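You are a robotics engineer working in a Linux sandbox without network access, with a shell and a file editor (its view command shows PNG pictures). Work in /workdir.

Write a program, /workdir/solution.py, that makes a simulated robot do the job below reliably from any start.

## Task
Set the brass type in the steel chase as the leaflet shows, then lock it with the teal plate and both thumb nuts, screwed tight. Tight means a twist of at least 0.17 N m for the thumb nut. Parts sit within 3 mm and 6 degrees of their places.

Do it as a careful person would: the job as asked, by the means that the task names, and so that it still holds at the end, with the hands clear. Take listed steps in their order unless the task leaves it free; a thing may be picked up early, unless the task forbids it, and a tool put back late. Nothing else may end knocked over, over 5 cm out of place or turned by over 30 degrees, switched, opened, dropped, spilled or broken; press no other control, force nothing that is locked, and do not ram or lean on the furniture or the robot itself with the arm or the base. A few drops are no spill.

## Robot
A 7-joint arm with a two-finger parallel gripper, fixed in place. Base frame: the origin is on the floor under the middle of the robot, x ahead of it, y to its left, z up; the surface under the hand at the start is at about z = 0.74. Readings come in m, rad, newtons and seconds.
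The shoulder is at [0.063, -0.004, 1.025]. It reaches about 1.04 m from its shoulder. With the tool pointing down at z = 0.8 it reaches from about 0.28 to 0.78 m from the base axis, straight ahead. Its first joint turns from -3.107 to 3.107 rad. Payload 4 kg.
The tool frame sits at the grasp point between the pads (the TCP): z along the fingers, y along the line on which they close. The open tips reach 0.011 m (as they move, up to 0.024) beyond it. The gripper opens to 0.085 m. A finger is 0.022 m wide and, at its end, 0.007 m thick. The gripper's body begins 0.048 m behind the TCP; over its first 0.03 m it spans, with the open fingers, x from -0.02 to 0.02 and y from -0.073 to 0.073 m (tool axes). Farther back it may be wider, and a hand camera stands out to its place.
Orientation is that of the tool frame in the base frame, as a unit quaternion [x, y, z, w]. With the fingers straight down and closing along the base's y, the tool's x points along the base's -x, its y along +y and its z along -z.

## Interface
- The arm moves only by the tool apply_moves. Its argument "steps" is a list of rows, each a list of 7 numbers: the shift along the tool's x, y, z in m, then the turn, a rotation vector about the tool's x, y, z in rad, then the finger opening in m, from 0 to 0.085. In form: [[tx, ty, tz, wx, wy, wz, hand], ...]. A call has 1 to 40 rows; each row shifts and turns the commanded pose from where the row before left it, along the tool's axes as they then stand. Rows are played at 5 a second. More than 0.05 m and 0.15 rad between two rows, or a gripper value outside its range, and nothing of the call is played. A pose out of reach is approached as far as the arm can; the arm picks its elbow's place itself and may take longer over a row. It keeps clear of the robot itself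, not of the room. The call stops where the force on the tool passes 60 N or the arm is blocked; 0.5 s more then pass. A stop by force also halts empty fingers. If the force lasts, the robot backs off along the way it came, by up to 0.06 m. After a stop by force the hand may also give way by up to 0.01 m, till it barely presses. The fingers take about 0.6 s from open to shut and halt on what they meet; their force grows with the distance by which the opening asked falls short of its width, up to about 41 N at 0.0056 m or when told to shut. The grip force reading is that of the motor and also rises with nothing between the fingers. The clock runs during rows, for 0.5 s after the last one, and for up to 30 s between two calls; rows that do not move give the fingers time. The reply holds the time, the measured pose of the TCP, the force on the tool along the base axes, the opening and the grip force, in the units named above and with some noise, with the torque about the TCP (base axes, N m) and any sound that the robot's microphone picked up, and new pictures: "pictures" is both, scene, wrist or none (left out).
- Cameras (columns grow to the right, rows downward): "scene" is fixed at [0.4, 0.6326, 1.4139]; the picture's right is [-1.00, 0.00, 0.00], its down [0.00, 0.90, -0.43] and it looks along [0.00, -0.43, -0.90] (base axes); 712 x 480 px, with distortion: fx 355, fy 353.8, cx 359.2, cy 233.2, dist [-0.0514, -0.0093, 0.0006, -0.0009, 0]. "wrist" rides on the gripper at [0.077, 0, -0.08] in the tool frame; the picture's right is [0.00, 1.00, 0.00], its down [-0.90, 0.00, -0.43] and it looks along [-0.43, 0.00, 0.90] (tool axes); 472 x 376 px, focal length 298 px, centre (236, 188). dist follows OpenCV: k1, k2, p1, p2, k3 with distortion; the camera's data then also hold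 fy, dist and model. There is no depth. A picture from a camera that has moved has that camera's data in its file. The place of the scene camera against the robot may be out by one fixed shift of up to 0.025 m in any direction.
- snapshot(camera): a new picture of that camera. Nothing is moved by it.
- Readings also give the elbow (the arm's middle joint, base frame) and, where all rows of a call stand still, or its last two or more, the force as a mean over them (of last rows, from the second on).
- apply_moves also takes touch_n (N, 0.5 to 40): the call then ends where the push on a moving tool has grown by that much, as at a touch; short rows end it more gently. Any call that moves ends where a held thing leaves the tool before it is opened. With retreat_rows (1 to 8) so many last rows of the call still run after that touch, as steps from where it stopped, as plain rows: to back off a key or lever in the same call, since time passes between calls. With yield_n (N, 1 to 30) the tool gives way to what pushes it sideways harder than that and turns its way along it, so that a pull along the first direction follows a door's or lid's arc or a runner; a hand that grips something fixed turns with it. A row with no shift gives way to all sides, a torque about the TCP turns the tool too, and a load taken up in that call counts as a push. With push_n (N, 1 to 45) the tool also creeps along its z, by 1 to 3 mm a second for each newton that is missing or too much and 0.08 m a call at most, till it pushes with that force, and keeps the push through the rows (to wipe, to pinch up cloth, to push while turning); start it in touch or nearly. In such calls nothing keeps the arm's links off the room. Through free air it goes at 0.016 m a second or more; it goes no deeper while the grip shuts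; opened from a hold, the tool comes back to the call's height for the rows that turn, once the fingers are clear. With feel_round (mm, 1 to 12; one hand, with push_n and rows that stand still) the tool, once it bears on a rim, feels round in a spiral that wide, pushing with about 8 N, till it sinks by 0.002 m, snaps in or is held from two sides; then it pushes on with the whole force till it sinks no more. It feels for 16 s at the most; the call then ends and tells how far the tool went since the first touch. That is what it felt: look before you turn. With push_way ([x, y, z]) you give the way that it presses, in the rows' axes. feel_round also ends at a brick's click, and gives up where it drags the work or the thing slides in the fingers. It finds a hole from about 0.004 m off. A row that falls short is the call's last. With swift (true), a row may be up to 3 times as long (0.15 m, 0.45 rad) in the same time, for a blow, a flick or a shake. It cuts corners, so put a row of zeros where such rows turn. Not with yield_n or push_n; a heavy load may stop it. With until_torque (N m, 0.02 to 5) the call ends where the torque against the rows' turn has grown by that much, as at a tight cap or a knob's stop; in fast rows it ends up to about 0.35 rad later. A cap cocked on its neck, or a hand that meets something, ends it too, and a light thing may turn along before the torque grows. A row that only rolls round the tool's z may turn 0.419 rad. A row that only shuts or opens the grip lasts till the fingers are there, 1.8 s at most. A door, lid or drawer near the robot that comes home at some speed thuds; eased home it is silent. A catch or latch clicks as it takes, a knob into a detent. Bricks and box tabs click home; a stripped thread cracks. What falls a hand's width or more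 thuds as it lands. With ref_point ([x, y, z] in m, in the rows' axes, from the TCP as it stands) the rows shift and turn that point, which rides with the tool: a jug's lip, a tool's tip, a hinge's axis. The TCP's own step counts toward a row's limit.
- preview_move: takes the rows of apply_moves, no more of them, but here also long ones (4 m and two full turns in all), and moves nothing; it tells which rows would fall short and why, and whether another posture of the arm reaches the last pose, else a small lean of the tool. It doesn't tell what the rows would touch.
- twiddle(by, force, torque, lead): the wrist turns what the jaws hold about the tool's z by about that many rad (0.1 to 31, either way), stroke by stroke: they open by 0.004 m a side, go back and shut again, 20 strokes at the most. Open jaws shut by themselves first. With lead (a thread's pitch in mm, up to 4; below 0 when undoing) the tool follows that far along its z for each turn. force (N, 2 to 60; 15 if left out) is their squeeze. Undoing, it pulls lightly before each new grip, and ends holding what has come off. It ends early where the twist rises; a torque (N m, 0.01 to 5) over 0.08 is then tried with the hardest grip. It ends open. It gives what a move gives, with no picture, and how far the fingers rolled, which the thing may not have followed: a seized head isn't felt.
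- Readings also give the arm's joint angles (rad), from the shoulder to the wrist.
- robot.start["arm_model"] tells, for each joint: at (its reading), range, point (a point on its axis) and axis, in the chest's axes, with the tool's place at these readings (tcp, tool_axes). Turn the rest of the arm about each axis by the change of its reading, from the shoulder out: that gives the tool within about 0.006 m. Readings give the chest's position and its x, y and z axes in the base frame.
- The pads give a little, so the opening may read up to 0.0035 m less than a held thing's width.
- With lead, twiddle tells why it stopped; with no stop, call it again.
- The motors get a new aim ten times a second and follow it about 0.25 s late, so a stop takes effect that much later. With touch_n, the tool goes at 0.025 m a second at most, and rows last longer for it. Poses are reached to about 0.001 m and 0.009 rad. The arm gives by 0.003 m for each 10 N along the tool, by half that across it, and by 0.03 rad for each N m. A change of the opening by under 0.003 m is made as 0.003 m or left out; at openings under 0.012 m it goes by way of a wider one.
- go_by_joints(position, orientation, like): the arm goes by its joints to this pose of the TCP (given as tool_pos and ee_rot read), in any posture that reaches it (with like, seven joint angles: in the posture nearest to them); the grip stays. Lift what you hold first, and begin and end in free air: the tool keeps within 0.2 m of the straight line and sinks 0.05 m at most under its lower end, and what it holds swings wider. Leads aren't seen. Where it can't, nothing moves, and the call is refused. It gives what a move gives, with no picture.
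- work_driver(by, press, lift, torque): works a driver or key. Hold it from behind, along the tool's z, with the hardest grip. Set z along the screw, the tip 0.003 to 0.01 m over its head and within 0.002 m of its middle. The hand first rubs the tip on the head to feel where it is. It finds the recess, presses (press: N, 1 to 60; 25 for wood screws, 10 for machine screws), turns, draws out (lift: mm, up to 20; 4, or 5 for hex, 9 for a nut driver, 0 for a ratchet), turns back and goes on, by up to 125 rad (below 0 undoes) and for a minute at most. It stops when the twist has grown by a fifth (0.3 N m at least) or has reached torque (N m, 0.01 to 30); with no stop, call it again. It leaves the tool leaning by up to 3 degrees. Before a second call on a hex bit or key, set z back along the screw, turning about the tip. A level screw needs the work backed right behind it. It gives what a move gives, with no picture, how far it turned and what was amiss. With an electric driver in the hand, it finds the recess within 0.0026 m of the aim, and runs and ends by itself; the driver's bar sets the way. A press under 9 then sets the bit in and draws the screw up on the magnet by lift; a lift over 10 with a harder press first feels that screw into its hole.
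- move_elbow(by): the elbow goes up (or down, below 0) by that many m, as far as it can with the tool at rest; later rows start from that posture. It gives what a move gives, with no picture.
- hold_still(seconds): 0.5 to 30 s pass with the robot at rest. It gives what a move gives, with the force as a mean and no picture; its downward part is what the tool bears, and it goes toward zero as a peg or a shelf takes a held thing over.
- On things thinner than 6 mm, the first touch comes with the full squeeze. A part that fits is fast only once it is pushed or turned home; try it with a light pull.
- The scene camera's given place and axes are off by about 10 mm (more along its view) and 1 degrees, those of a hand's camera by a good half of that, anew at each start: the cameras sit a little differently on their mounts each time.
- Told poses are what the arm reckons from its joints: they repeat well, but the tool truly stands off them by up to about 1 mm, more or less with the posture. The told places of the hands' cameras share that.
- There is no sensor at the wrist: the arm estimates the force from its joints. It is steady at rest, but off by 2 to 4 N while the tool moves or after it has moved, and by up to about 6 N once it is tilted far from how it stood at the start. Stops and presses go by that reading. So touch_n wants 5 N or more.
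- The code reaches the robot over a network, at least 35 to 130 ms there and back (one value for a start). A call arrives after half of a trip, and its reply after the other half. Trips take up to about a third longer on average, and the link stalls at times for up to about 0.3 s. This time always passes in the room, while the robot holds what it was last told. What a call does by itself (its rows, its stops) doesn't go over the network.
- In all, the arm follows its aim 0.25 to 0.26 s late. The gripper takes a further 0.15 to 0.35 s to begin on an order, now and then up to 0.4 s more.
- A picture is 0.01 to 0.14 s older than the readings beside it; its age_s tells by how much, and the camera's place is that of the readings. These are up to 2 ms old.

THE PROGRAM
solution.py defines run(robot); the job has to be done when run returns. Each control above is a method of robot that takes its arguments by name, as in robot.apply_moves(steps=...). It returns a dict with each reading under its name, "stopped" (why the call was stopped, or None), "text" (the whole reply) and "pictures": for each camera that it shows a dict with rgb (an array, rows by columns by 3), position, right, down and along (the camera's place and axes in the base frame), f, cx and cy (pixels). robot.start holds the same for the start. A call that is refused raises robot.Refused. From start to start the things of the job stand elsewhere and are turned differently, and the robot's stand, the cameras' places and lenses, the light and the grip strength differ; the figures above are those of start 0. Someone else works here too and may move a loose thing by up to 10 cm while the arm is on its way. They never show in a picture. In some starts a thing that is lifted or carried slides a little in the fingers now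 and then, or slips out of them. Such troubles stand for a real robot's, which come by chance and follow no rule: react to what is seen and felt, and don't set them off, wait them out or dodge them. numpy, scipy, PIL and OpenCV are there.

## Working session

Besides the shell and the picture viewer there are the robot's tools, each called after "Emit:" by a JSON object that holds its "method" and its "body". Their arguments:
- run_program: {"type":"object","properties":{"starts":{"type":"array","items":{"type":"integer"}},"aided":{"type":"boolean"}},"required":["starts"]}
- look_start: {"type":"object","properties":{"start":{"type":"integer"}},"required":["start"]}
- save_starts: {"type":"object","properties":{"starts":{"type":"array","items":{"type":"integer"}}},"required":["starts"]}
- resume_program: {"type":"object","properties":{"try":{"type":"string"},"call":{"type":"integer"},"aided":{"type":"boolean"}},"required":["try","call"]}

Start 0 reads:
time_s: 0.0
tool_pos: [0.3769, 0.2856, 0.9856]
ee_rot: [0.0, 1.0, 0.0, 0.0]
contact_force: [0.0, 0.0, 0.0]
wrist_torque: [0.0, 0.0, 0.0]
opening: 0.0851
finger_force: 0.0
joint angles: [0.607, 0.346, -0.169, 1.644, 0.063, 1.159, 2.351]
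elbow: [0.179, 0.076, 1.421]
chest position: [0.0, -0.0001, 1.0248]
chest axes: [[1.0, 0.0, 0.0], [0.0, 1.0, 0.0], [0.0, 0.0, 1.0]]
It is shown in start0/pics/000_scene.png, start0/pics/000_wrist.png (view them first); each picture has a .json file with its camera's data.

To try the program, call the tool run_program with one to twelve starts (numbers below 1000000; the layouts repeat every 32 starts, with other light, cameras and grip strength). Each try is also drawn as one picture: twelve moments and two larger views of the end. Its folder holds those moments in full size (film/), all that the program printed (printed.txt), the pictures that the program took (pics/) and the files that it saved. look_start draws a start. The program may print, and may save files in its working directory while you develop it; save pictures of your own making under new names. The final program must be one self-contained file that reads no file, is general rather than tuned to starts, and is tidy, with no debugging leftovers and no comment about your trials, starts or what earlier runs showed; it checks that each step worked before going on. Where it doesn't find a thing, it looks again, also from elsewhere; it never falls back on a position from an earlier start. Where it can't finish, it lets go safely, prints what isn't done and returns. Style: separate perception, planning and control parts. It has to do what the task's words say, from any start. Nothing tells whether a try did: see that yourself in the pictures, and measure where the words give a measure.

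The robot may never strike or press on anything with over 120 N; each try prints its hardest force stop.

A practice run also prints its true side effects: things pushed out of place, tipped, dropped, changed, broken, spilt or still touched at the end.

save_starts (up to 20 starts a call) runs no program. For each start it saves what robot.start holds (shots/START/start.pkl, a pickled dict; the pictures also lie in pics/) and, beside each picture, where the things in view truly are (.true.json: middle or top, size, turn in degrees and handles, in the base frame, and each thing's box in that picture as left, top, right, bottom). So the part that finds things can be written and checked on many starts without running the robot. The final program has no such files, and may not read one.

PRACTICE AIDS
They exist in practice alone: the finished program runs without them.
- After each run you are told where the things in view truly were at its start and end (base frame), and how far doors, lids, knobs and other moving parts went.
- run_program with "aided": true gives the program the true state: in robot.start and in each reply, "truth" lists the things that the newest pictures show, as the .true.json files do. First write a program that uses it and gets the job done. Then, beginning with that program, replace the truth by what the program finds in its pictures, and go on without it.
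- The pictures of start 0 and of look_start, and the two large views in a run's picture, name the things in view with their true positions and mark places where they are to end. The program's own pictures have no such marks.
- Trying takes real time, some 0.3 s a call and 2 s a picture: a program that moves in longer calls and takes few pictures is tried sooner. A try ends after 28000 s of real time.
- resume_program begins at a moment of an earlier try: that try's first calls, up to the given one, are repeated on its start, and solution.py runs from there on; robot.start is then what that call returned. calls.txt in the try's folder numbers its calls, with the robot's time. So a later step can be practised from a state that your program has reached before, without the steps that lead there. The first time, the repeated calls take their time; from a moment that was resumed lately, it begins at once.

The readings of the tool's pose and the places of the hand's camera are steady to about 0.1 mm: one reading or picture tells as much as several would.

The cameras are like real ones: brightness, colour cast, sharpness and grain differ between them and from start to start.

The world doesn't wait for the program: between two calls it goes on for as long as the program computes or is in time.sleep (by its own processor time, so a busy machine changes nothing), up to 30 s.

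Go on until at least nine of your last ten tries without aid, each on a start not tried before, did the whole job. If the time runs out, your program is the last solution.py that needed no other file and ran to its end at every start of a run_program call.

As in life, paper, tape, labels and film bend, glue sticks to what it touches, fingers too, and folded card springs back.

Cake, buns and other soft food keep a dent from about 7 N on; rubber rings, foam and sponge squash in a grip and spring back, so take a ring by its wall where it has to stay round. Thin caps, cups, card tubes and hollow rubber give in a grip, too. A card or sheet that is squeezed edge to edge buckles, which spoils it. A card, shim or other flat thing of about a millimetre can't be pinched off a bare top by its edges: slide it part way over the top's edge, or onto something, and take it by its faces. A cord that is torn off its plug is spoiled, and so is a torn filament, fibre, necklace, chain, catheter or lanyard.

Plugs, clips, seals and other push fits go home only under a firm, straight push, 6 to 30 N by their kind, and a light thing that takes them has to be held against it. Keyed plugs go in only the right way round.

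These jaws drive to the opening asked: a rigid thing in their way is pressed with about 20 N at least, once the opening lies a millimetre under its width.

```bash
cd /workdir; ls -laR . | head -50; cat start0/pics/*.json
```

```text
.:
total 16
drwxr-xr-x  4 agent agent 4096 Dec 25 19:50 .
drwxr-xr-x 22 root  root  4096 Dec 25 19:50 ..
drwxr-xr-x  2 agent agent 4096 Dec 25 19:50 pics
drwxr-xr-x  3 agent agent 4096 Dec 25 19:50 start0

./pics:
total 8
drwxr-xr-x 2 agent agent 4096 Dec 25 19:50 .
drwxr-xr-x 4 agent agent 4096 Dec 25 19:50 ..

./start0:
total 12
drwxr-xr-x 3 agent agent 4096 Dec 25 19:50 .
drwxr-xr-x 4 agent agent 4096 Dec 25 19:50 ..
drwxr-xr-x 2 agent agent 4096 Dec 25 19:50 pics

./start0/pics:
total 684
drwxr-xr-x 2 agent agent   4096 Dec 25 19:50 .
drwxr-xr-x 3 agent agent   4096 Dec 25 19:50 ..
-rw-r--r-- 1 agent agent    268 Jan  1  1970 000_scene.json
-rw-r--r-- 1 agent agent 482877 Jan  1  1970 000_scene.png
-rw-r--r-- 1 agent agent    196 Jan  1  1970 000_wrist.json
-rw-r--r-- 1 agent agent 199354 Jan  1  1970 000_wrist.png
{"position": [0.4, 0.6326, 1.4139], "right": [-1.0, 0.0001, 0.0], "down": [0.0001, 0.9005, -0.4349], "along": [0.0, -0.4349, -0.9005], "f": 355.0, "cx": 359.2, "cy": 233.2, "fy": 353.8, "dist": [-0.0514, -0.0093, 0.0006, -0.0009, 0], "model": "radial", "age_s": 0.032}{"position": [0.2999, 0.2858, 1.0655], "right": [-0.0002, 1.0, 0.0008], "down": [0.9029, -0.0002, 0.4299], "along": [0.4299, 0.0007, -0.9029], "f": 298.0, "cx": 236.0, "cy": 188.0, "age_s": 0.043}
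```

View /workdir/start0/pics/000_scene.png

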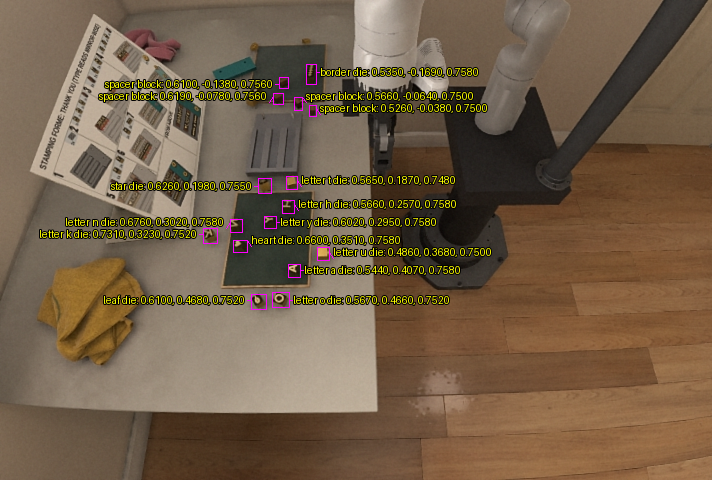

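View /workdir/start0/pics/000_wrist.png

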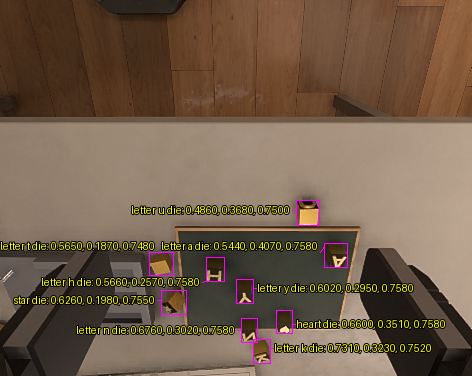

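Emit:
{"method": "save_starts", "body": {"starts": [0,1,2,3,4,5,6,7,8,9,10,11,12,13,14,15,16,17,18,19]}}

```text
shots/0: start.pkl, pics/000_scene.true.json, pics/000_wrist.true.json
shots/1: start.pkl, pics/000_scene.true.json, pics/000_wrist.true.json
shots/2: start.pkl, pics/000_scene.true.json, pics/000_wrist.true.json
shots/3: start.pkl, pics/000_scene.true.json, pics/000_wrist.true.json
shots/4: start.pkl, pics/000_scene.true.json, pics/000_wrist.true.json
shots/5: start.pkl, pics/000_scene.true.json, pics/000_wrist.true.json
shots/6: start.pkl, pics/000_scene.true.json, pics/000_wrist.true.json
shots/7: start.pkl, pics/000_scene.true.json, pics/000_wrist.true.json
shots/8: start.pkl, pics/000_scene.true.json, pics/000_wrist.true.json
shots/9: start.pkl, pics/000_scene.true.json, pics/000_wrist.true.json
shots/10: start.pkl, pics/000_scene.true.json, pics/000_wrist.true.json
shots/11: start.pkl, pics/000_scene.true.json, pics/000_wrist.true.json
shots/12: start.pkl, pics/000_scene.true.json, pics/000_wrist.true.json
shots/13: start.pkl, pics/000_scene.true.json, pics/000_wrist.true.json
shots/14: start.pkl, pics/000_scene.true.json, pics/000_wrist.true.json
shots/15: start.pkl, pics/000_scene.true.json, pics/000_wrist.true.json
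shots/16: start.pkl, pics/000_scene.true.json, pics/000_wrist.true.json
shots/17: start.pkl, pics/000_scene.true.json, pics/000_wrist.true.json
shots/18: start.pkl, pics/000_scene.true.json, pics/000_wrist.true.json
shots/19: start.pkl, pics/000_scene.true.json, pics/000_wrist.true.json
```

Emit:
{"method": "look_start", "body": {"start": 1}}

```text
time_s: 0.0
tool_pos: [0.4379, -0.1406, 1.0646]
ee_rot: [0.001, 1.0, 0.001, 0.0]
contact_force: [0.0, 0.0, 0.0]
wrist_torque: [0.0, 0.0, 0.0]
opening: 0.0851
finger_force: 0.0
joint angles: [-0.042, 0.23, 0.412, 1.548, -0.096, 1.382, -2.683]
elbow: [0.158, -0.0099, 1.434]
chest position: [0.0002, -0.0001, 1.0249]
chest axes: [[1.0, 0.0, 0.0], [0.0, 1.0, 0.0], [0.0, 0.0, 1.0]]
pictures: runs/002_start1/pics/000_scene.png, runs/002_start1/pics/000_wrist.png
```

```bash
cd /workdir; ls -R shots/0 runs; cat shots/0/pics/000_scene.true.json; echo; python3 -c "
import pickle
d=pickle.load(open('shots/0/start.pkl','rb'))
for k,v in d.items():
    if k=='pictures':
        for c,p in v.items(): print(c,{a:(b if a!='rgb' else b.shape) for a,b in p.items()})
    else: print(k,v)
"; nproc; free -g; python3 -V; pip list 2>/dev/null
```

```text
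runs:
002_start1

runs/002_start1:
pics

runs/002_start1/pics:
000_scene.json
000_scene.png
000_wrist.json
000_wrist.png

shots/0:
pics
start.pkl

shots/0/pics:
000_scene.json
000_scene.png
000_scene.true.json
000_wrist.json
000_wrist.png
000_wrist.true.json
{"time_s": 0.0, "things": [{"name": "spacer block", "centre": [0.61, -0.138, 0.756], "size": [0.014, 0.02, 0.02], "yaw": 127.0, "tilt": 0, "foot_top_z": [0.746, 0.766], "box": [279, 77, 288, 88]}, {"name": "letter k die", "centre": [0.731, 0.323, 0.752], "size": [0.018, 0.02, 0.023], "yaw": -156.0, "tilt": 0, "foot_top_z": [0.74, 0.763], "box": [203, 228, 217, 243]}, {"name": "letter n die", "centre": [0.676, 0.302, 0.758], "size": [0.02, 0.02, 0.023], "yaw": -81.0, "tilt": 0, "foot_top_z": [0.746, 0.769], "box": [230, 219, 242, 232]}, {"name": "letter a die", "centre": [0.544, 0.407, 0.758], "size": [0.02, 0.02, 0.023], "yaw": -93.0, "tilt": 0, "foot_top_z": [0.746, 0.769], "box": [288, 264, 300, 277]}, {"name": "letter h die", "centre": [0.566, 0.257, 0.758], "size": [0.02, 0.02, 0.023], "yaw": -95.0, "tilt": 0, "foot_top_z": [0.746, 0.769], "box": [282, 200, 294, 213]}, {"name": "letter t die", "centre": [0.565, 0.187, 0.748], "size": [0.016, 0.02, 0.023], "yaw": -78.0, "tilt": 90, "foot_top_z": [0.74, 0.756], "box": [286, 176, 297, 189]}, {"name": "spacer block", "centre": [0.566, -0.064, 0.75], "size": [0.014, 0.02, 0.02], "yaw": -147.0, "tilt": 0, "foot_top_z": [0.74, 0.76], "box": [294, 97, 302, 110]}, {"name": "spacer block", "centre": [0.526, -0.038, 0.75], "size": [0.014, 0.02, 0.02], "yaw": 3.0, "tilt": 0, "foot_top_z": [0.74, 0.76], "box": [309, 105, 316, 116]}, {"name": "heart die", "centre": [0.66, 0.351, 0.758], "size": [0.016, 0.02, 0.023], "yaw": -96.0, "tilt": 0, "foot_top_z": [0.746, 0.769], "box":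 [233, 240, 247, 252]}, {"name": "letter u die", "centre": [0.486, 0.368, 0.75], "size": [0.022, 0.02, 0.023], "yaw": 92.0, "tilt": 90, "foot_top_z": [0.74, 0.76], "box": [317, 247, 329, 260]}, {"name": "letter o die", "centre": [0.567, 0.466, 0.752], "size": [0.021, 0.02, 0.023], "yaw": -22.0, "tilt": 0, "foot_top_z": [0.74, 0.763], "box": [272, 292, 289, 307]}, {"name": "letter y die", "centre": [0.602, 0.295, 0.758], "size": [0.019, 0.02, 0.023], "yaw": -83.0, "tilt": 0, "foot_top_z": [0.746, 0.769], "box": [264, 216, 276, 228]}, {"name": "leaf die", "centre": [0.61, 0.468, 0.752], "size": [0.018, 0.02, 0.023], "yaw": 34.0, "tilt": 0, "foot_top_z": [0.74, 0.763], "box": [251, 294, 266, 309]}, {"name": "spacer block", "centre": [0.619, -0.078, 0.756], "size": [0.014, 0.02, 0.02], "yaw": -52.0, "tilt": 0, "foot_top_z": [0.746, 0.766], "box": [273, 93, 283, 104]}, {"name": "border die", "centre": [0.535, -0.169, 0.758], "size": [0.052, 0.02, 0.023], "yaw": -94.0, "tilt": 0, "foot_top_z": [0.746, 0.769], "box": [306, 64, 316, 84]}, {"name": "star die", "centre": [0.626, 0.198, 0.755], "size": [0.018, 0.02, 0.023], "yaw": -50.0, "tilt": 25, "foot_top_z": [0.74, 0.771], "box": [258, 178, 271, 193]}]}
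stopped None
text time_s: 0.0
tool_pos: [0.3769, 0.2856, 0.9856]
ee_rot: [0.0, 1.0, 0.0, 0.0]
contact_force: [0.0, 0.0, 0.0]
wrist_torque: [0.0, 0.0, 0.0]
opening: 0.0851
finger_force: 0.0
joint angles: [0.607, 0.346, -0.169, 1.644, 0.063, 1.159, 2.351]
elbow: [0.179, 0.076, 1.421]
chest position: [0.0, -0.0001, 1.0248]
chest axes: [[1.0, 0.0, 0.0], [0.0, 1.0, 0.0], [0.0, 0.0, 1.0]]
time_s 0.0
tool_pos [0.3769, 0.2856, 0.9856]
ee_rot [0.0, 1.0, 0.0, 0.0]
contact_force [0.0, 0.0, 0.0]
wrist_torque [0.0, 0.0, 0.0]
opening 0.0851
finger_force 0.0
joint angles [0.607, 0.346, -0.169, 1.644, 0.063, 1.159, 2.351]
elbow [0.179, 0.076, 1.421]
chest position [0.0, -0.0001, 1.0248]
chest axes [[1.0, 0.0, 0.0], [0.0, 1.0, 0.0], [0.0, 0.0, 1.0]]
scene {'position': array([0.4   , 0.6326, 1.4139]), 'right': array([-1.e+00,  1.e-04,  0.e+00]), 'down': array([ 1.000e-04,  9.005e-01, -4.349e-01]), 'along': array([ 0.    , -0.4349, -0.9005]), 'f': 355.0, 'cx': 359.2, 'cy': 233.2, 'fy': 353.8, 'dist': array([-0.0514, -0.0093,  0.0006, -0.0009,  0.    ]), 'model': 'radial', 'age_s': 0.032, 'rgb': (480, 712, 3)}
wrist {'position': array([0.2999, 0.2858, 1.0655]), 'right': array([-2.e-04,  1.e+00,  8.e-04]), 'down': array([ 9.029e-01, -2.000e-04,  4.299e-01]), 'along': array([ 4.299e-01,  7.000e-04, -9.029e-01]), 'f': 298.0, 'cx': 236.0, 'cy': 188.0, 'age_s': 0.043, 'rgb': (376, 472, 3)}
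arm_model {'at': [0.60755, 0.34505, -0.16877, 1.64375, 0.06213, 1.1582, 2.35078], 'range': [[-3.05433, 3.05433], [-2.19911, 2.19911], [-3.05433, 3.05433], [0.03491, 2.53073], [-3.05433, 3.05433], [-2.04204, 2.04204], [-3.05433, 3.05433]], 'point': [[0.06, 0.0, -0.1284], [0.0631, -0.0044, 0.0], [0.1251, 0.031, 0.198], [0.1791, 0.0762, 0.3963], [0.3089, 0.2166, 0.3131], [0.377, 0.2857, 0.2706], [0.3769, 0.2858, 0.1031]], 'axis': [[0.0, 0.0, 1.0], [-0.5708, 0.8211, 0.0], [-0.2777, -0.1931, -0.9411], [-0.6925, 0.7192, 0.0568], [-0.6438, -0.6516, 0.4011], [-0.7114, 0.7028, -0.0001], [0.0001, 0.0002, 1.0]], 'slides': [False, False, False, False, False, False, False], 'tcp': [0.3768, 0.2858, -0.0389], 'tool_axes': [[-1.0, -0.0006, 0.0001], [-0.0006, 1.0, -0.0002], [-0.0001, -0.0002, -1.0]]}
2
               total        used        free      shared  buff/cache   available
Mem:               3           0           3           0           0           3
Swap:              0           0           0
Python 3.13.15
```

View /workdir/runs/002_start1/pics/000_scene.png

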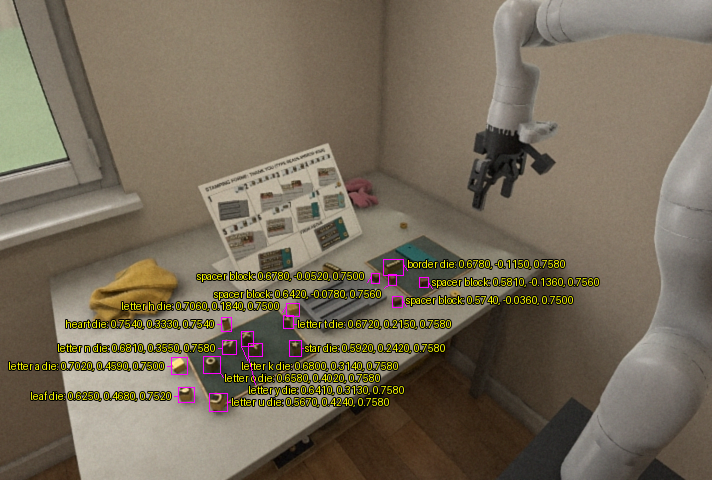

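View /workdir/runs/002_start1/pics/000_wrist.png

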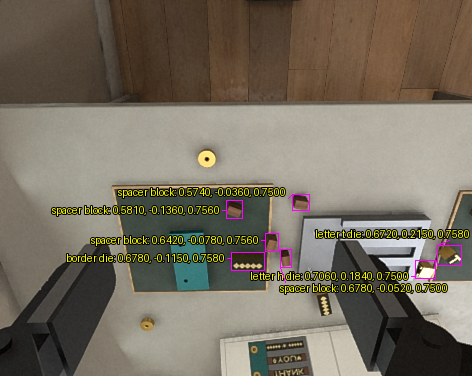

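```bash
cd /workdir; python3 -c "
import cv2, numpy as np, scipy, PIL
print(cv2.__version__, np.__version__, scipy.__version__, PIL.__version__)
import pickle
for k in range(0,20,4):
    ims=[cv2.imread(f'shots/{i}/pics/000_scene.png') for i in range(k,k+4)]
    print([i.shape for i in ims])
    ims=[cv2.resize(i,(712,480)) for i in ims]
    cv2.imwrite(f'pics/sc{k}.png',np.vstack([np.hstack(ims[:2]),np.hstack(ims[2:])]))
for i in range(20):
    d=pickle.load(open(f'shots/{i}/start.pkl','rb'))
    s=d['pictures']['scene'];w=d['pictures']['wrist']
    print(i,d['tool_pos'],d['ee_rot'],s['position'],s['f'],w['f'],w['cx'],w['cy'],w['rgb'].shape,w.get('dist'), d['chest position'])
"; python3 -c "import torch" ; python3 -c "import sklearn"; python3 -c "import mujoco"; which gcc g++ cc
```

```text
4.12.0 2.3.5 1.16.1 12.3.0
[(480, 712, 3), (480, 712, 3), (480, 712, 3), (480, 712, 3)]
[(480, 712, 3), (480, 712, 3), (480, 712, 3), (480, 712, 3)]
[(480, 712, 3), (480, 712, 3), (480, 712, 3), (480, 712, 3)]
[(480, 712, 3), (480, 712, 3), (480, 712, 3), (480, 712, 3)]
[(480, 712, 3), (480, 712, 3), (480, 712, 3), (480, 712, 3)]
0 [0.3769, 0.2856, 0.9856] [0.0, 1.0, 0.0, 0.0] [0.4    0.6326 1.4139] 355.0 298.0 236.0 188.0 (376, 472, 3) None [0.0, -0.0001, 1.0248]
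1 [0.4379, -0.1406, 1.0646] [0.001, 1.0, 0.001, 0.0] [0.076  0.4793 1.4277] 388.5 298.0 236.0 188.0 (376, 472, 3) None [0.0002, -0.0001, 1.0249]
2 [0.3695, 0.2636, 1.0744] [0.0, 1.0, 0.0, 0.0] [0.0744 0.4809 1.2645] 400.1 298.0 236.0 188.0 (376, 472, 3) None [-0.0001, -0.0, 1.0249]
3 [0.3663, 0.278, 1.0339] [-0.001, 1.0, 0.0, 0.0] [ 0.0705 -0.4734  1.268 ] 414.1 298.0 236.0 188.0 (376, 472, 3) None [0.0001, 0.0, 1.0246]
4 [0.4721, 0.0193, 1.0868] [-0.001, 1.0, 0.0, 0.001] [0.2397 0.4792 1.422 ] 359.1 298.0 236.0 188.0 (376, 472, 3) None [-0.0, -0.0002, 1.0245]
5 [0.5059, -0.1969, 1.0483] [-0.001, 1.0, 0.0, -0.001] [0.2456 0.4792 1.2672] 338.4 298.0 236.0 188.0 (376, 472, 3) None [-0.0, -0.0001, 1.0247]
6 [0.4875, -0.2402, 1.0206] [0.0, 1.0, 0.0, 0.0] [0.0644 0.4707 1.2667] 350.5 298.0 236.0 188.0 (376, 472, 3) None [0.0001, -0.0, 1.0246]
7 [0.4589, 0.0319, 1.0578] [0.001, 1.0, -0.002, 0.001] [0.4198 0.6328 1.4197] 367.6 298.0 236.0 188.0 (376, 472, 3) None [-0.0, -0.0002, 1.0246]
8 [0.5422, -0.048, 0.9854] [-0.001, 1.0, 0.0, 0.001] [0.0781 0.492  1.2626] 365.7 298.0 236.0 188.0 (376, 472, 3) None [-0.0, 0.0001, 1.0248]
9 [0.46, 0.0088, 1.0398] [0.001, 1.0, 0.0, 0.001] [0.2221 0.6159 1.269 ] 348.8 298.0 236.0 188.0 (376, 472, 3) None [0.0001, -0.0, 1.0247]
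10 [0.3464, 0.3022, 1.003] [-0.001, 1.0, 0.001, -0.001] [0.394  0.6275 1.2574] 370.7 298.0 236.0 188.0 (376, 472, 3) None [0.0002, 0.0, 1.0248]
11 [0.4112, -0.1821, 1.0841] [-0.003, 1.0, -0.002, -0.002] [0.3903 0.6201 1.2651] 343.3 298.0 236.0 188.0 (376, 472, 3) None [0.0001, 0.0001, 1.0247]
12 [0.5402, -0.058, 0.9921] [0.0, 1.0, 0.0, 0.0] [0.0736 0.4925 1.4185] 370.1 298.0 236.0 188.0 (376, 472, 3) None [0.0, 0.0001, 1.0248]
13 [0.503, -0.0885, 0.9925] [-0.001, 1.0, 0.0, -0.001] [0.2476 0.6267 1.2726] 405.0 298.0 236.0 188.0 (376, 472, 3) None [-0.0003, 0.0003, 1.0248]
14 [0.4596, -0.0014, 1.028] [0.0, 1.0, 0.0, 0.0] [0.0622 0.614  1.2773] 335.9 298.0 236.0 188.0 (376, 472, 3) None [-0.0002, -0.0, 1.0248]
15 [0.4187, 0.1901, 1.0445] [0.0, 1.0, 0.0, 0.0] [0.4216 0.6384 1.4183] 363.9 298.0 236.0 188.0 (376, 472, 3) None [-0.0, -0.0001, 1.0247]
16 [0.4715, 0.2699, 1.0486] [0.0, 1.0, 0.0, 0.0] [0.2457 0.6353 1.263 ] 369.9 298.0 236.0 188.0 (376, 472, 3) None [-0.0, 0.0, 1.0248]
17 [0.3062, 0.3435, 1.0816] [-0.001, 1.0, 0.001, 0.001] [ 0.2315 -0.4707  1.2651] 351.3 298.0 236.0 188.0 (376, 472, 3) None [0.0001, -0.0001, 1.025]
18 [0.4423, -0.1928, 1.0575] [0.0, 1.0, 0.001, 0.001] [0.0658 0.4817 1.418 ] 347.3 298.0 236.0 188.0 (376, 472, 3) None [0.0002, 0.0, 1.0248]
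19 [0.4975, 0.2843, 0.9953] [0.0, 1.0, 0.0, 0.0] [0.0801 0.4811 1.2715] 395.5 298.0 236.0 188.0 (376, 472, 3) None [0.0, -0.0001, 1.0246]Traceback (most recent call last):
  File "<string>", line 1, in <module>
    import torch
ModuleNotFoundError: No module named 'torch'
Traceback (most recent call last):
  File "<string>", line 1, in <module>
    import sklearn
ModuleNotFoundError: No module named 'sklearn'
which: no gcc in (/usr/local/sbin:/usr/local/bin:/usr/sbin:/usr/bin:/sbin:/bin)
which: no g++ in (/usr/local/sbin:/usr/local/bin:/usr/sbin:/usr/bin:/sbin:/bin)
which: no cc in (/usr/local/sbin:/usr/local/bin:/usr/sbin:/usr/bin:/sbin:/bin)
```

Emit:
{"method": "save_starts", "body": {"starts": [20,21,22,23,24,25,26,27,28,29,30,31]}}

```text
shots/20: start.pkl, pics/000_scene.true.json, pics/000_wrist.true.json
shots/21: start.pkl, pics/000_scene.true.json, pics/000_wrist.true.json
shots/22: start.pkl, pics/000_scene.true.json, pics/000_wrist.true.json
shots/23: start.pkl, pics/000_scene.true.json, pics/000_wrist.true.json
shots/24: start.pkl, pics/000_scene.true.json, pics/000_wrist.true.json
shots/25: start.pkl, pics/000_scene.true.json, pics/000_wrist.true.json
shots/26: start.pkl, pics/000_scene.true.json, pics/000_wrist.true.json
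shots/27: start.pkl, pics/000_scene.true.json, pics/000_wrist.true.json
shots/28: start.pkl, pics/000_scene.true.json, pics/000_wrist.true.json
shots/29: start.pkl, pics/000_scene.true.json, pics/000_wrist.true.json
shots/30: start.pkl, pics/000_scene.true.json, pics/000_wrist.true.json
shots/31: start.pkl, pics/000_scene.true.json, pics/000_wrist.true.json
```

View /workdir/pics/sc0.png

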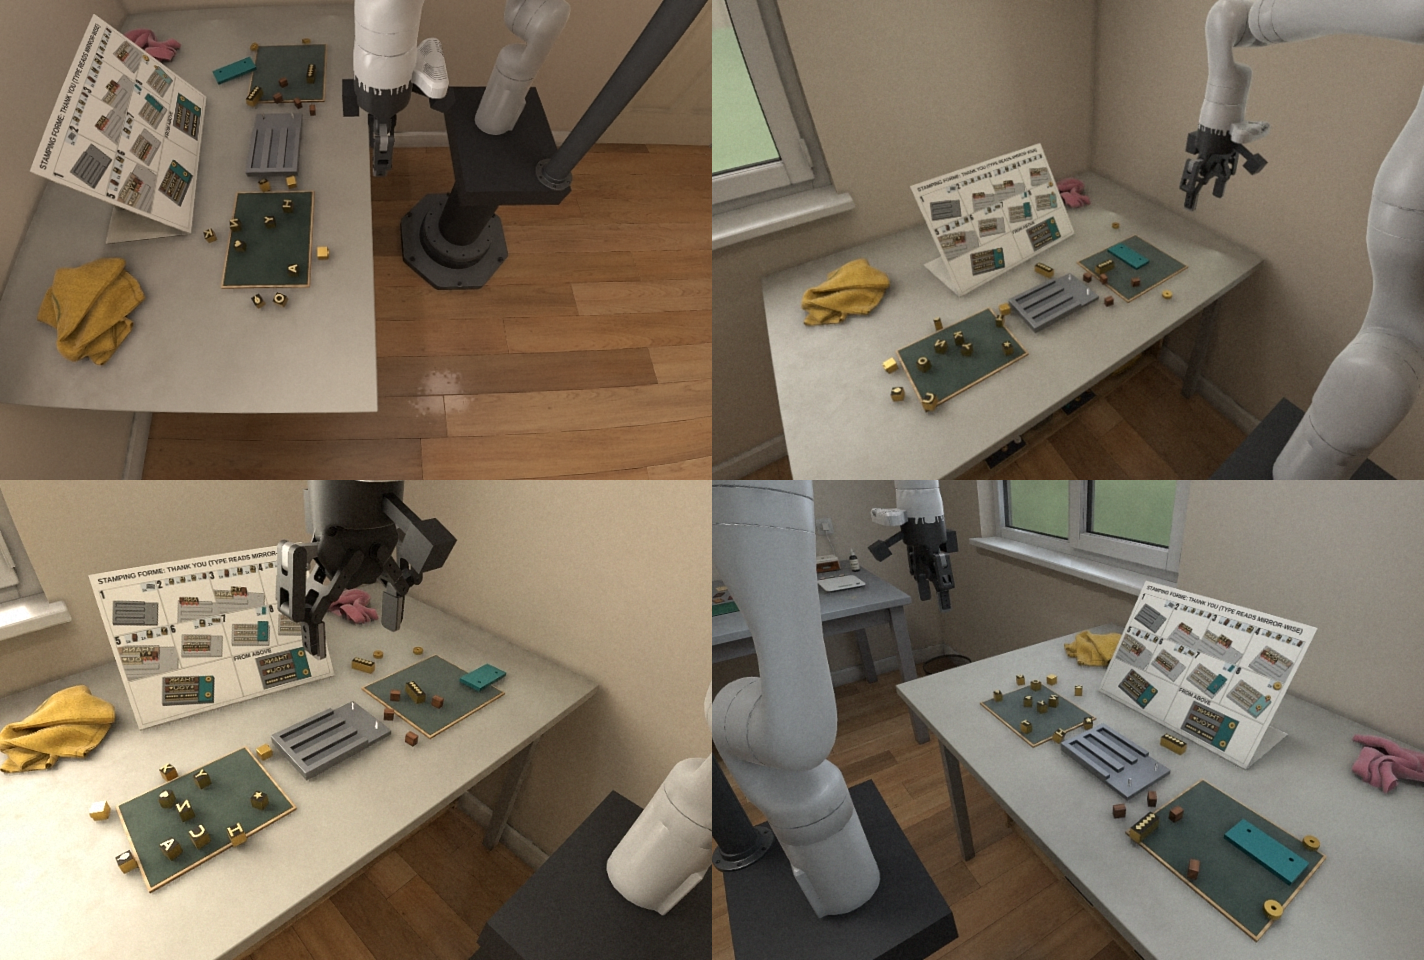

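View /workdir/pics/sc4.png

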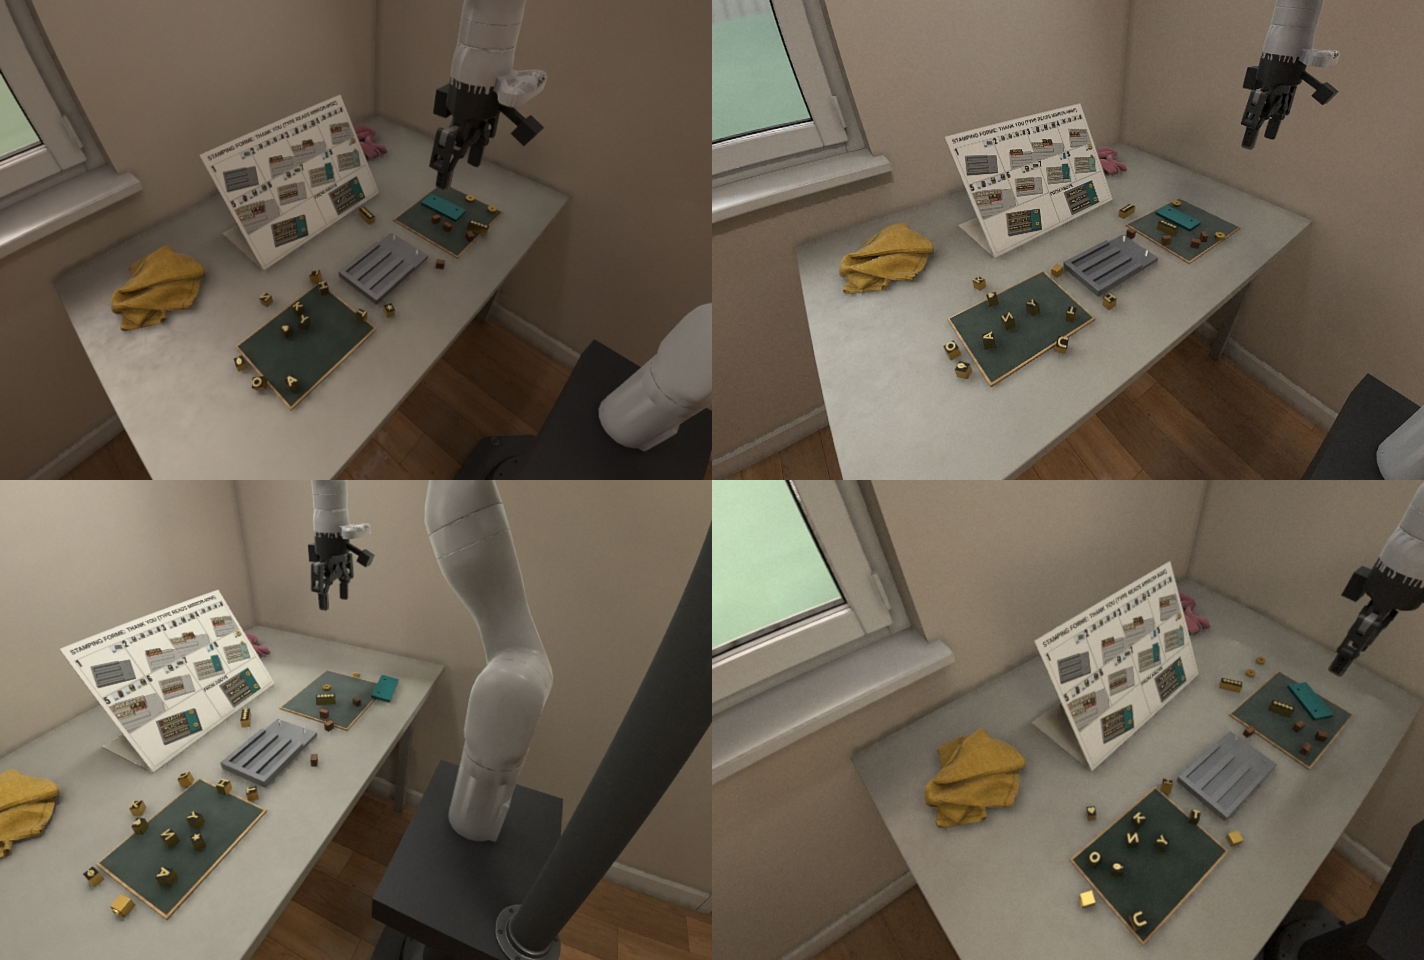

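```bash
cd /workdir; python3 -c "
import json
for i in range(32):
    t=json.load(open(f'shots/{i}/pics/000_scene.true.json'))
    w=json.load(open(f'shots/{i}/pics/000_wrist.true.json'))
    print('start',i,len(t['things']),len(w['things']), [k for k in t if k not in('things','time_s')])
    for th in t['things']:
        if th['tilt']>0 or i<2: print('   ',th['name'],th['centre'],th['size'],th['yaw'],th['tilt'],th['foot_top_z'], {k:v for k,v in th.items() if k not in ('name','centre','size','yaw','tilt','foot_top_z','box')})
names=set()
for i in range(32):
    for c in ('scene','wrist'):
        for th in json.load(open(f'shots/{i}/pics/000_{c}.true.json'))['things']: names.add((th['name'],tuple(th['size'])))
print(sorted(names))
"
```

```text
start 0 16 16 []
    spacer block [0.61, -0.138, 0.756] [0.014, 0.02, 0.02] 127.0 0 [0.746, 0.766] {}
    letter k die [0.731, 0.323, 0.752] [0.018, 0.02, 0.023] -156.0 0 [0.74, 0.763] {}
    letter n die [0.676, 0.302, 0.758] [0.02, 0.02, 0.023] -81.0 0 [0.746, 0.769] {}
    letter a die [0.544, 0.407, 0.758] [0.02, 0.02, 0.023] -93.0 0 [0.746, 0.769] {}
    letter h die [0.566, 0.257, 0.758] [0.02, 0.02, 0.023] -95.0 0 [0.746, 0.769] {}
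    letter t die [0.565, 0.187, 0.748] [0.016, 0.02, 0.023] -78.0 90 [0.74, 0.756] {}
    spacer block [0.566, -0.064, 0.75] [0.014, 0.02, 0.02] -147.0 0 [0.74, 0.76] {}
    spacer block [0.526, -0.038, 0.75] [0.014, 0.02, 0.02] 3.0 0 [0.74, 0.76] {}
    heart die [0.66, 0.351, 0.758] [0.016, 0.02, 0.023] -96.0 0 [0.746, 0.769] {}
    letter u die [0.486, 0.368, 0.75] [0.022, 0.02, 0.023] 92.0 90 [0.74, 0.76] {}
    letter o die [0.567, 0.466, 0.752] [0.021, 0.02, 0.023] -22.0 0 [0.74, 0.763] {}
    letter y die [0.602, 0.295, 0.758] [0.019, 0.02, 0.023] -83.0 0 [0.746, 0.769] {}
    leaf die [0.61, 0.468, 0.752] [0.018, 0.02, 0.023] 34.0 0 [0.74, 0.763] {}
    spacer block [0.619, -0.078, 0.756] [0.014, 0.02, 0.02] -52.0 0 [0.746, 0.766] {}
    border die [0.535, -0.169, 0.758] [0.052, 0.02, 0.023] -94.0 0 [0.746, 0.769] {}
    star die [0.626, 0.198, 0.755] [0.018, 0.02, 0.023] -50.0 25 [0.74, 0.771] {}
start 1 16 16 []
    spacer block [0.581, -0.136, 0.756] [0.014, 0.02, 0.02] 157.0 0 [0.746, 0.766] {}
    letter k die [0.68, 0.314, 0.758] [0.018, 0.02, 0.023] -14.0 0 [0.746, 0.769] {}
    letter n die [0.681, 0.355, 0.758] [0.02, 0.02, 0.023] -137.0 0 [0.746, 0.769] {}
    letter a die [0.702, 0.459, 0.75] [0.02, 0.02, 0.023] 7.0 90 [0.74, 0.76] {}
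    letter h die [0.706, 0.184, 0.75] [0.02, 0.02, 0.023] -11.0 90 [0.74, 0.76] {}
    letter t die [0.672, 0.215, 0.758] [0.016, 0.02, 0.023] 47.0 0 [0.746, 0.769] {}
    spacer block [0.678, -0.052, 0.75] [0.014, 0.02, 0.02] 100.0 0 [0.74, 0.76] {}
    spacer block [0.642, -0.078, 0.756] [0.014, 0.02, 0.02] 76.0 0 [0.746, 0.766] {}
    heart die [0.754, 0.333, 0.754] [0.016, 0.02, 0.023] -101.0 22 [0.74, 0.769] {}
    letter u die [0.567, 0.424, 0.758] [0.022, 0.02, 0.023] -47.0 0 [0.746, 0.769] {}
    letter o die [0.658, 0.402, 0.758] [0.021, 0.02, 0.023] -157.0 0 [0.746, 0.769] {}
    letter y die [0.641, 0.313, 0.758] [0.019, 0.02, 0.023] 133.0 0 [0.746, 0.769] {}
    leaf die [0.625, 0.468, 0.752] [0.018, 0.02, 0.023] 149.0 0 [0.74, 0.763] {}
    spacer block [0.574, -0.036, 0.75] [0.014, 0.02, 0.02] 169.0 0 [0.74, 0.76] {}
    border die [0.678, -0.115, 0.758] [0.052, 0.02, 0.023] -92.0 0 [0.746, 0.769] {}
    star die [0.592, 0.242, 0.758] [0.018, 0.02, 0.023] 84.0 0 [0.746, 0.769] {}
start 2 16 16 []
    letter t die [0.601, 0.289, 0.748] [0.016, 0.02, 0.023] 93.0 90 [0.74, 0.756] {}
    letter o die [0.641, 0.56, 0.75] [0.021, 0.02, 0.023] -24.0 90 [0.74, 0.76] {}
start 3 16 16 []
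    letter h die [0.52, 0.094, 0.754] [0.02, 0.02, 0.023] -156.0 21 [0.74, 0.769] {}
    letter u die [0.669, 0.316, 0.751] [0.022, 0.02, 0.023] -166.0 90 [0.74, 0.761] {}
    star die [0.602, 0.093, 0.754] [0.018, 0.02, 0.023] -30.0 18 [0.74, 0.768] {}
start 4 16 16 []
    letter u die [0.705, 0.157, 0.755] [0.022, 0.02, 0.023] 35.0 15 [0.74, 0.77] {}
    letter o die [0.587, 0.399, 0.755] [0.021, 0.02, 0.023] -135.0 16 [0.74, 0.77] {}
start 5 16 16 []
    letter u die [0.549, 0.252, 0.755] [0.022, 0.02, 0.023] 131.0 14 [0.74, 0.769] {}
    star die [0.716, 0.136, 0.75] [0.018, 0.02, 0.023] 12.0 90 [0.74, 0.76] {}
start 6 16 16 []
    letter u die [0.604, 0.181, 0.755] [0.022, 0.02, 0.023] -142.0 15 [0.74, 0.77] {}
    letter o die [0.482, 0.41, 0.75] [0.021, 0.02, 0.023] 9.0 90 [0.74, 0.76] {}
start 7 16 16 []
    letter a die [0.52, 0.51, 0.75] [0.02, 0.02, 0.023] 68.0 90 [0.74, 0.759] {}
    letter h die [0.574, 0.245, 0.755] [0.02, 0.02, 0.023] 124.0 26 [0.74, 0.77] {}
    star die [0.419, 0.232, 0.749] [0.018, 0.02, 0.023] -114.0 90 [0.74, 0.758] {}
start 8 16 16 []
    leaf die [0.601, 0.401, 0.754] [0.018, 0.02, 0.023] -30.0 22 [0.74, 0.769] {}
start 9 16 16 []
    letter a die [0.641, 0.353, 0.755] [0.02, 0.02, 0.023] -55.0 17 [0.74, 0.77] {}
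    letter t die [0.565, 0.096, 0.75] [0.016, 0.02, 0.023] -6.0 90 [0.74, 0.76] {}
    heart die [0.713, 0.2, 0.748] [0.016, 0.02, 0.023] -161.0 90 [0.74, 0.756] {}
    letter y die [0.72, 0.265, 0.749] [0.019, 0.02, 0.023] -133.0 90 [0.74, 0.759] {}
start 10 16 16 []
    letter a die [0.489, 0.509, 0.75] [0.02, 0.02, 0.023] 111.0 90 [0.74, 0.759] {}
    letter u die [0.448, 0.333, 0.755] [0.022, 0.02, 0.023] 34.0 15 [0.74, 0.769] {}
start 11 16 16 []
    spacer block [0.475, -0.116, 0.753] [0.014, 0.02, 0.02] 173.0 21 [0.74, 0.766] {}
    letter o die [0.602, 0.404, 0.754] [0.021, 0.02, 0.023] 128.0 12 [0.74, 0.768] {}
    border die [0.537, -0.121, 0.757] [0.052, 0.02, 0.023] -147.0 14 [0.74, 0.773] {}
    star die [0.51, 0.139, 0.749] [0.018, 0.02, 0.023] -104.0 90 [0.74, 0.758] {}
start 12 16 16 []
    letter n die [0.717, 0.287, 0.75] [0.02, 0.02, 0.023] -6.0 90 [0.74, 0.76] {}
    letter u die [0.502, 0.314, 0.755] [0.022, 0.02, 0.023] 56.0 22 [0.74, 0.771] {}
    letter o die [0.59, 0.451, 0.755] [0.021, 0.02, 0.023] -134.0 15 [0.74, 0.77] {}
start 13 16 16 []
    letter k die [0.719, 0.311, 0.749] [0.018, 0.02, 0.023] 166.0 90 [0.74, 0.758] {}
    letter n die [0.717, 0.271, 0.75] [0.02, 0.02, 0.023] 73.0 90 [0.74, 0.76] {}
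    border die [0.623, -0.101, 0.75] [0.052, 0.02, 0.023] 0.0 90 [0.74, 0.76] {}
start 14 16 16 []
    letter a die [0.631, 0.451, 0.755] [0.02, 0.02, 0.023] -144.0 15 [0.74, 0.769] {}
    letter u die [0.498, 0.301, 0.754] [0.022, 0.02, 0.023] 65.0 22 [0.74, 0.769] {}
    letter y die [0.721, 0.296, 0.749] [0.019, 0.02, 0.023] -7.0 90 [0.74, 0.759] {}
start 15 16 16 []
    letter h die [0.537, 0.196, 0.755] [0.02, 0.02, 0.023] -138.0 16 [0.74, 0.77] {}
start 16 16 16 []
    letter t die [0.565, 0.24, 0.748] [0.016, 0.02, 0.023] -82.0 90 [0.74, 0.756] {}
    letter u die [0.453, 0.41, 0.755] [0.022, 0.02, 0.023] 35.0 18 [0.74, 0.771] {}
    letter o die [0.54, 0.516, 0.75] [0.021, 0.02, 0.023] 1.0 90 [0.74, 0.76] {}
start 17 16 16 []
    letter n die [0.654, 0.233, 0.754] [0.02, 0.02, 0.023] -16.0 24 [0.74, 0.769] {}
    letter a die [0.614, 0.353, 0.754] [0.02, 0.02, 0.023] 140.0 14 [0.74, 0.769] {}
    letter u die [0.446, 0.239, 0.754] [0.022, 0.02, 0.023] 29.0 11 [0.74, 0.768] {}
    border die [0.603, -0.169, 0.756] [0.052, 0.02, 0.023] 31.0 13 [0.74, 0.773] {}
    star die [0.497, 0.083, 0.75] [0.018, 0.02, 0.023] 14.0 90 [0.74, 0.76] {}
start 18 16 16 []
    letter u die [0.386, 0.155, 0.75] [0.022, 0.02, 0.023] 91.0 90 [0.74, 0.76] {}
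start 19 16 16 []
    letter a die [0.604, 0.503, 0.754] [0.02, 0.02, 0.023] -43.0 13 [0.74, 0.769] {}
    letter u die [0.665, 0.273, 0.751] [0.022, 0.02, 0.023] -25.0 90 [0.74, 0.761] {}
start 20 16 16 []
start 21 16 16 []
    letter a die [0.492, 0.495, 0.756] [0.02, 0.02, 0.023] 30.0 23 [0.74, 0.772] {}
    spacer block [0.469, 0.0, 0.75] [0.014, 0.02, 0.02] -158.0 90 [0.74, 0.76] {}
start 22 16 16 []
    letter u die [0.45, 0.359, 0.754] [0.022, 0.02, 0.023] 9.0 21 [0.74, 0.769] {}
start 23 16 16 []
    letter u die [0.386, 0.21, 0.75] [0.022, 0.02, 0.023] 93.0 90 [0.74, 0.76] {}
start 24 16 16 []
    letter a die [0.593, 0.497, 0.755] [0.02, 0.02, 0.023] -135.0 18 [0.74, 0.771] {}
    heart die [0.665, 0.342, 0.748] [0.016, 0.02, 0.023] -173.0 90 [0.74, 0.756] {}
start 25 16 16 []
    letter u die [0.446, 0.245, 0.754] [0.022, 0.02, 0.023] -128.0 12 [0.74, 0.768] {}
    letter o die [0.611, 0.352, 0.754] [0.021, 0.02, 0.023] 64.0 20 [0.74, 0.769] {}
start 26 16 16 []
    letter t die [0.605, 0.186, 0.75] [0.016, 0.02, 0.023] -13.0 90 [0.74, 0.76] {}
    letter u die [0.495, 0.191, 0.75] [0.022, 0.02, 0.023] 140.0 90 [0.74, 0.76] {}
    border die [0.66, -0.073, 0.757] [0.052, 0.02, 0.023] 40.0 14 [0.74, 0.774] {}
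start 27 16 16 []
    spacer block [0.508, 0.04, 0.75] [0.014, 0.02, 0.02] 170.0 90 [0.74, 0.76] {}
    letter u die [0.449, 0.339, 0.755] [0.022, 0.02, 0.023] 116.0 26 [0.74, 0.769] {}
start 28 16 16 []
start 29 16 16 []
    letter u die [0.436, 0.356, 0.75] [0.022, 0.02, 0.023] 117.0 90 [0.74, 0.76] {}
start 30 16 16 []
    spacer block [0.644, -0.16, 0.747] [0.014, 0.02, 0.02] -89.0 90 [0.74, 0.754] {}
    heart die [0.704, 0.237, 0.754] [0.016, 0.02, 0.023] -83.0 20 [0.74, 0.769] {}
    letter u die [0.499, 0.251, 0.755] [0.022, 0.02, 0.023] 53.0 14 [0.74, 0.769] {}
    leaf die [0.674, 0.351, 0.754] [0.018, 0.02, 0.023] 27.0 23 [0.74, 0.769] {}
start 31 16 16 []
    leaf die [0.542, 0.513, 0.75] [0.018, 0.02, 0.023] 178.0 90 [0.74, 0.76] {}
[('border die', (0.052, 0.02, 0.023)), ('heart die', (0.016, 0.02, 0.023)), ('leaf die', (0.018, 0.02, 0.023)), ('letter a die', (0.02, 0.02, 0.023)), ('letter h die', (0.02, 0.02, 0.023)), ('letter k die', (0.018, 0.02, 0.023)), ('letter n die', (0.02, 0.02, 0.023)), ('letter o die', (0.021, 0.02, 0.023)), ('letter t die', (0.016, 0.02, 0.023)), ('letter u die', (0.022, 0.02, 0.023)), ('letter y die', (0.019, 0.02, 0.023)), ('spacer block', (0.014, 0.02, 0.02)), ('star die', (0.018, 0.02, 0.023))]
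```

```bash
mkdir -p /workdir/dev; cd /workdir; cat > dev/base.py <<'EOF'
import numpy as np, cv2, pickle, os, sys, time
from scipy.spatial.transform import Rotation as Rot

DOWN = np.array([[-1.,0,0],[0,1,0],[0,0,-1]])
CAM_P = np.array([0.077,0,-0.08])
def Rz(a): return Rot.from_euler('z',a).as_matrix()
def Ry(a): return Rot.from_euler('y',a).as_matrix()
def Rx(a): return Rot.from_euler('x',a).as_matrix()

class Arm:
    def __init__(s, robot):
        s.r = robot; s.last = robot.start
        s.p = np.array(robot.start['tool_pos']); s.R = Rot.from_quat(robot.start['ee_rot']).as_matrix()
        s.hand = min(0.085, robot.start['opening'])
        s.log = []
    def rows(s, p, R, hand, step=0.045, turn=0.14, n=None):
        rv = Rot.from_matrix(s.R.T@R).as_rotvec()
        if n is None: n = max(1,int(np.ceil(max(np.linalg.norm(p-s.p)/step, np.linalg.norm(rv)/turn))))
        out=[]; Rc=s.R.copy(); d=(p-s.p)/n
        for i in range(n):
            out.append([*(Rc.T@d), *(rv/n), hand]); Rc = Rc@Rot.from_rotvec(rv/n).as_matrix()
        return [[float(v) for v in r] for r in out]
    def go(s, p, R=None, hand=None, pics=None, step=0.045, turn=0.14, **kw):
        p=np.array(p,float); R = s.R if R is None else R; hand = s.hand if hand is None else hand
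        rows = s.rows(p,R,hand,step,turn)
        while rows:
            part, rows = rows[:40], rows[40:]
            a = dict(kw)
            if pics and not rows: a['pictures']=pics
            s.last = s.r.apply_moves(steps=part, **a)
            if s.last['stopped']: break
        s.hand=hand
        if s.last['stopped']:
            print('stopped', s.last['stopped'])
            s.sync()
        else: s.p=p; s.R=R
        s.log.append(s.last)
        return s.last
    def sync(s):
        s.p = np.array(s.last['tool_pos']); s.R = Rot.from_quat(s.last['ee_rot']).as_matrix()
    def snap(s, cam='wrist'):
        r = s.r.snapshot(camera=cam); s.log.append(r); return r
    def save(s, name='log.pkl'):
        pickle.dump(s.log, open(name,'wb'))
EOF
cat dev/base.py > solution.py; cat >> solution.py <<'EOF'

def run(robot):
    print(os.getcwd(), os.listdir('.'), os.path.exists('/workdir/dev/base.py'))
    a = Arm(robot)
    print([m for m in dir(robot) if not m.startswith('_')])
    for p,R in [([0.55,0.13,1.0],Ry(-0.5)@DOWN),([0.66,0.13,0.97],Ry(-0.5)@DOWN),([0.72,0.23,0.98],Ry(-0.5)@DOWN),([0.72,0.13,0.98],Ry(-0.5)@DOWN),([0.72,0.03,0.98],Ry(-0.5)@DOWN),
                ([0.58,0.08,0.86],DOWN),([0.62,0.08,0.86],Ry(0.44)@DOWN)]:
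        r=a.go(p,R,pics='both')
        print(r['text'])
        print([ (t['name'],t['centre'],t['size'],t['yaw']) for t in r.get('truth',[])] if isinstance(r.get('truth'),list) else r.get('truth'))
    a.save()
EOF
```

```text
(no output)
```

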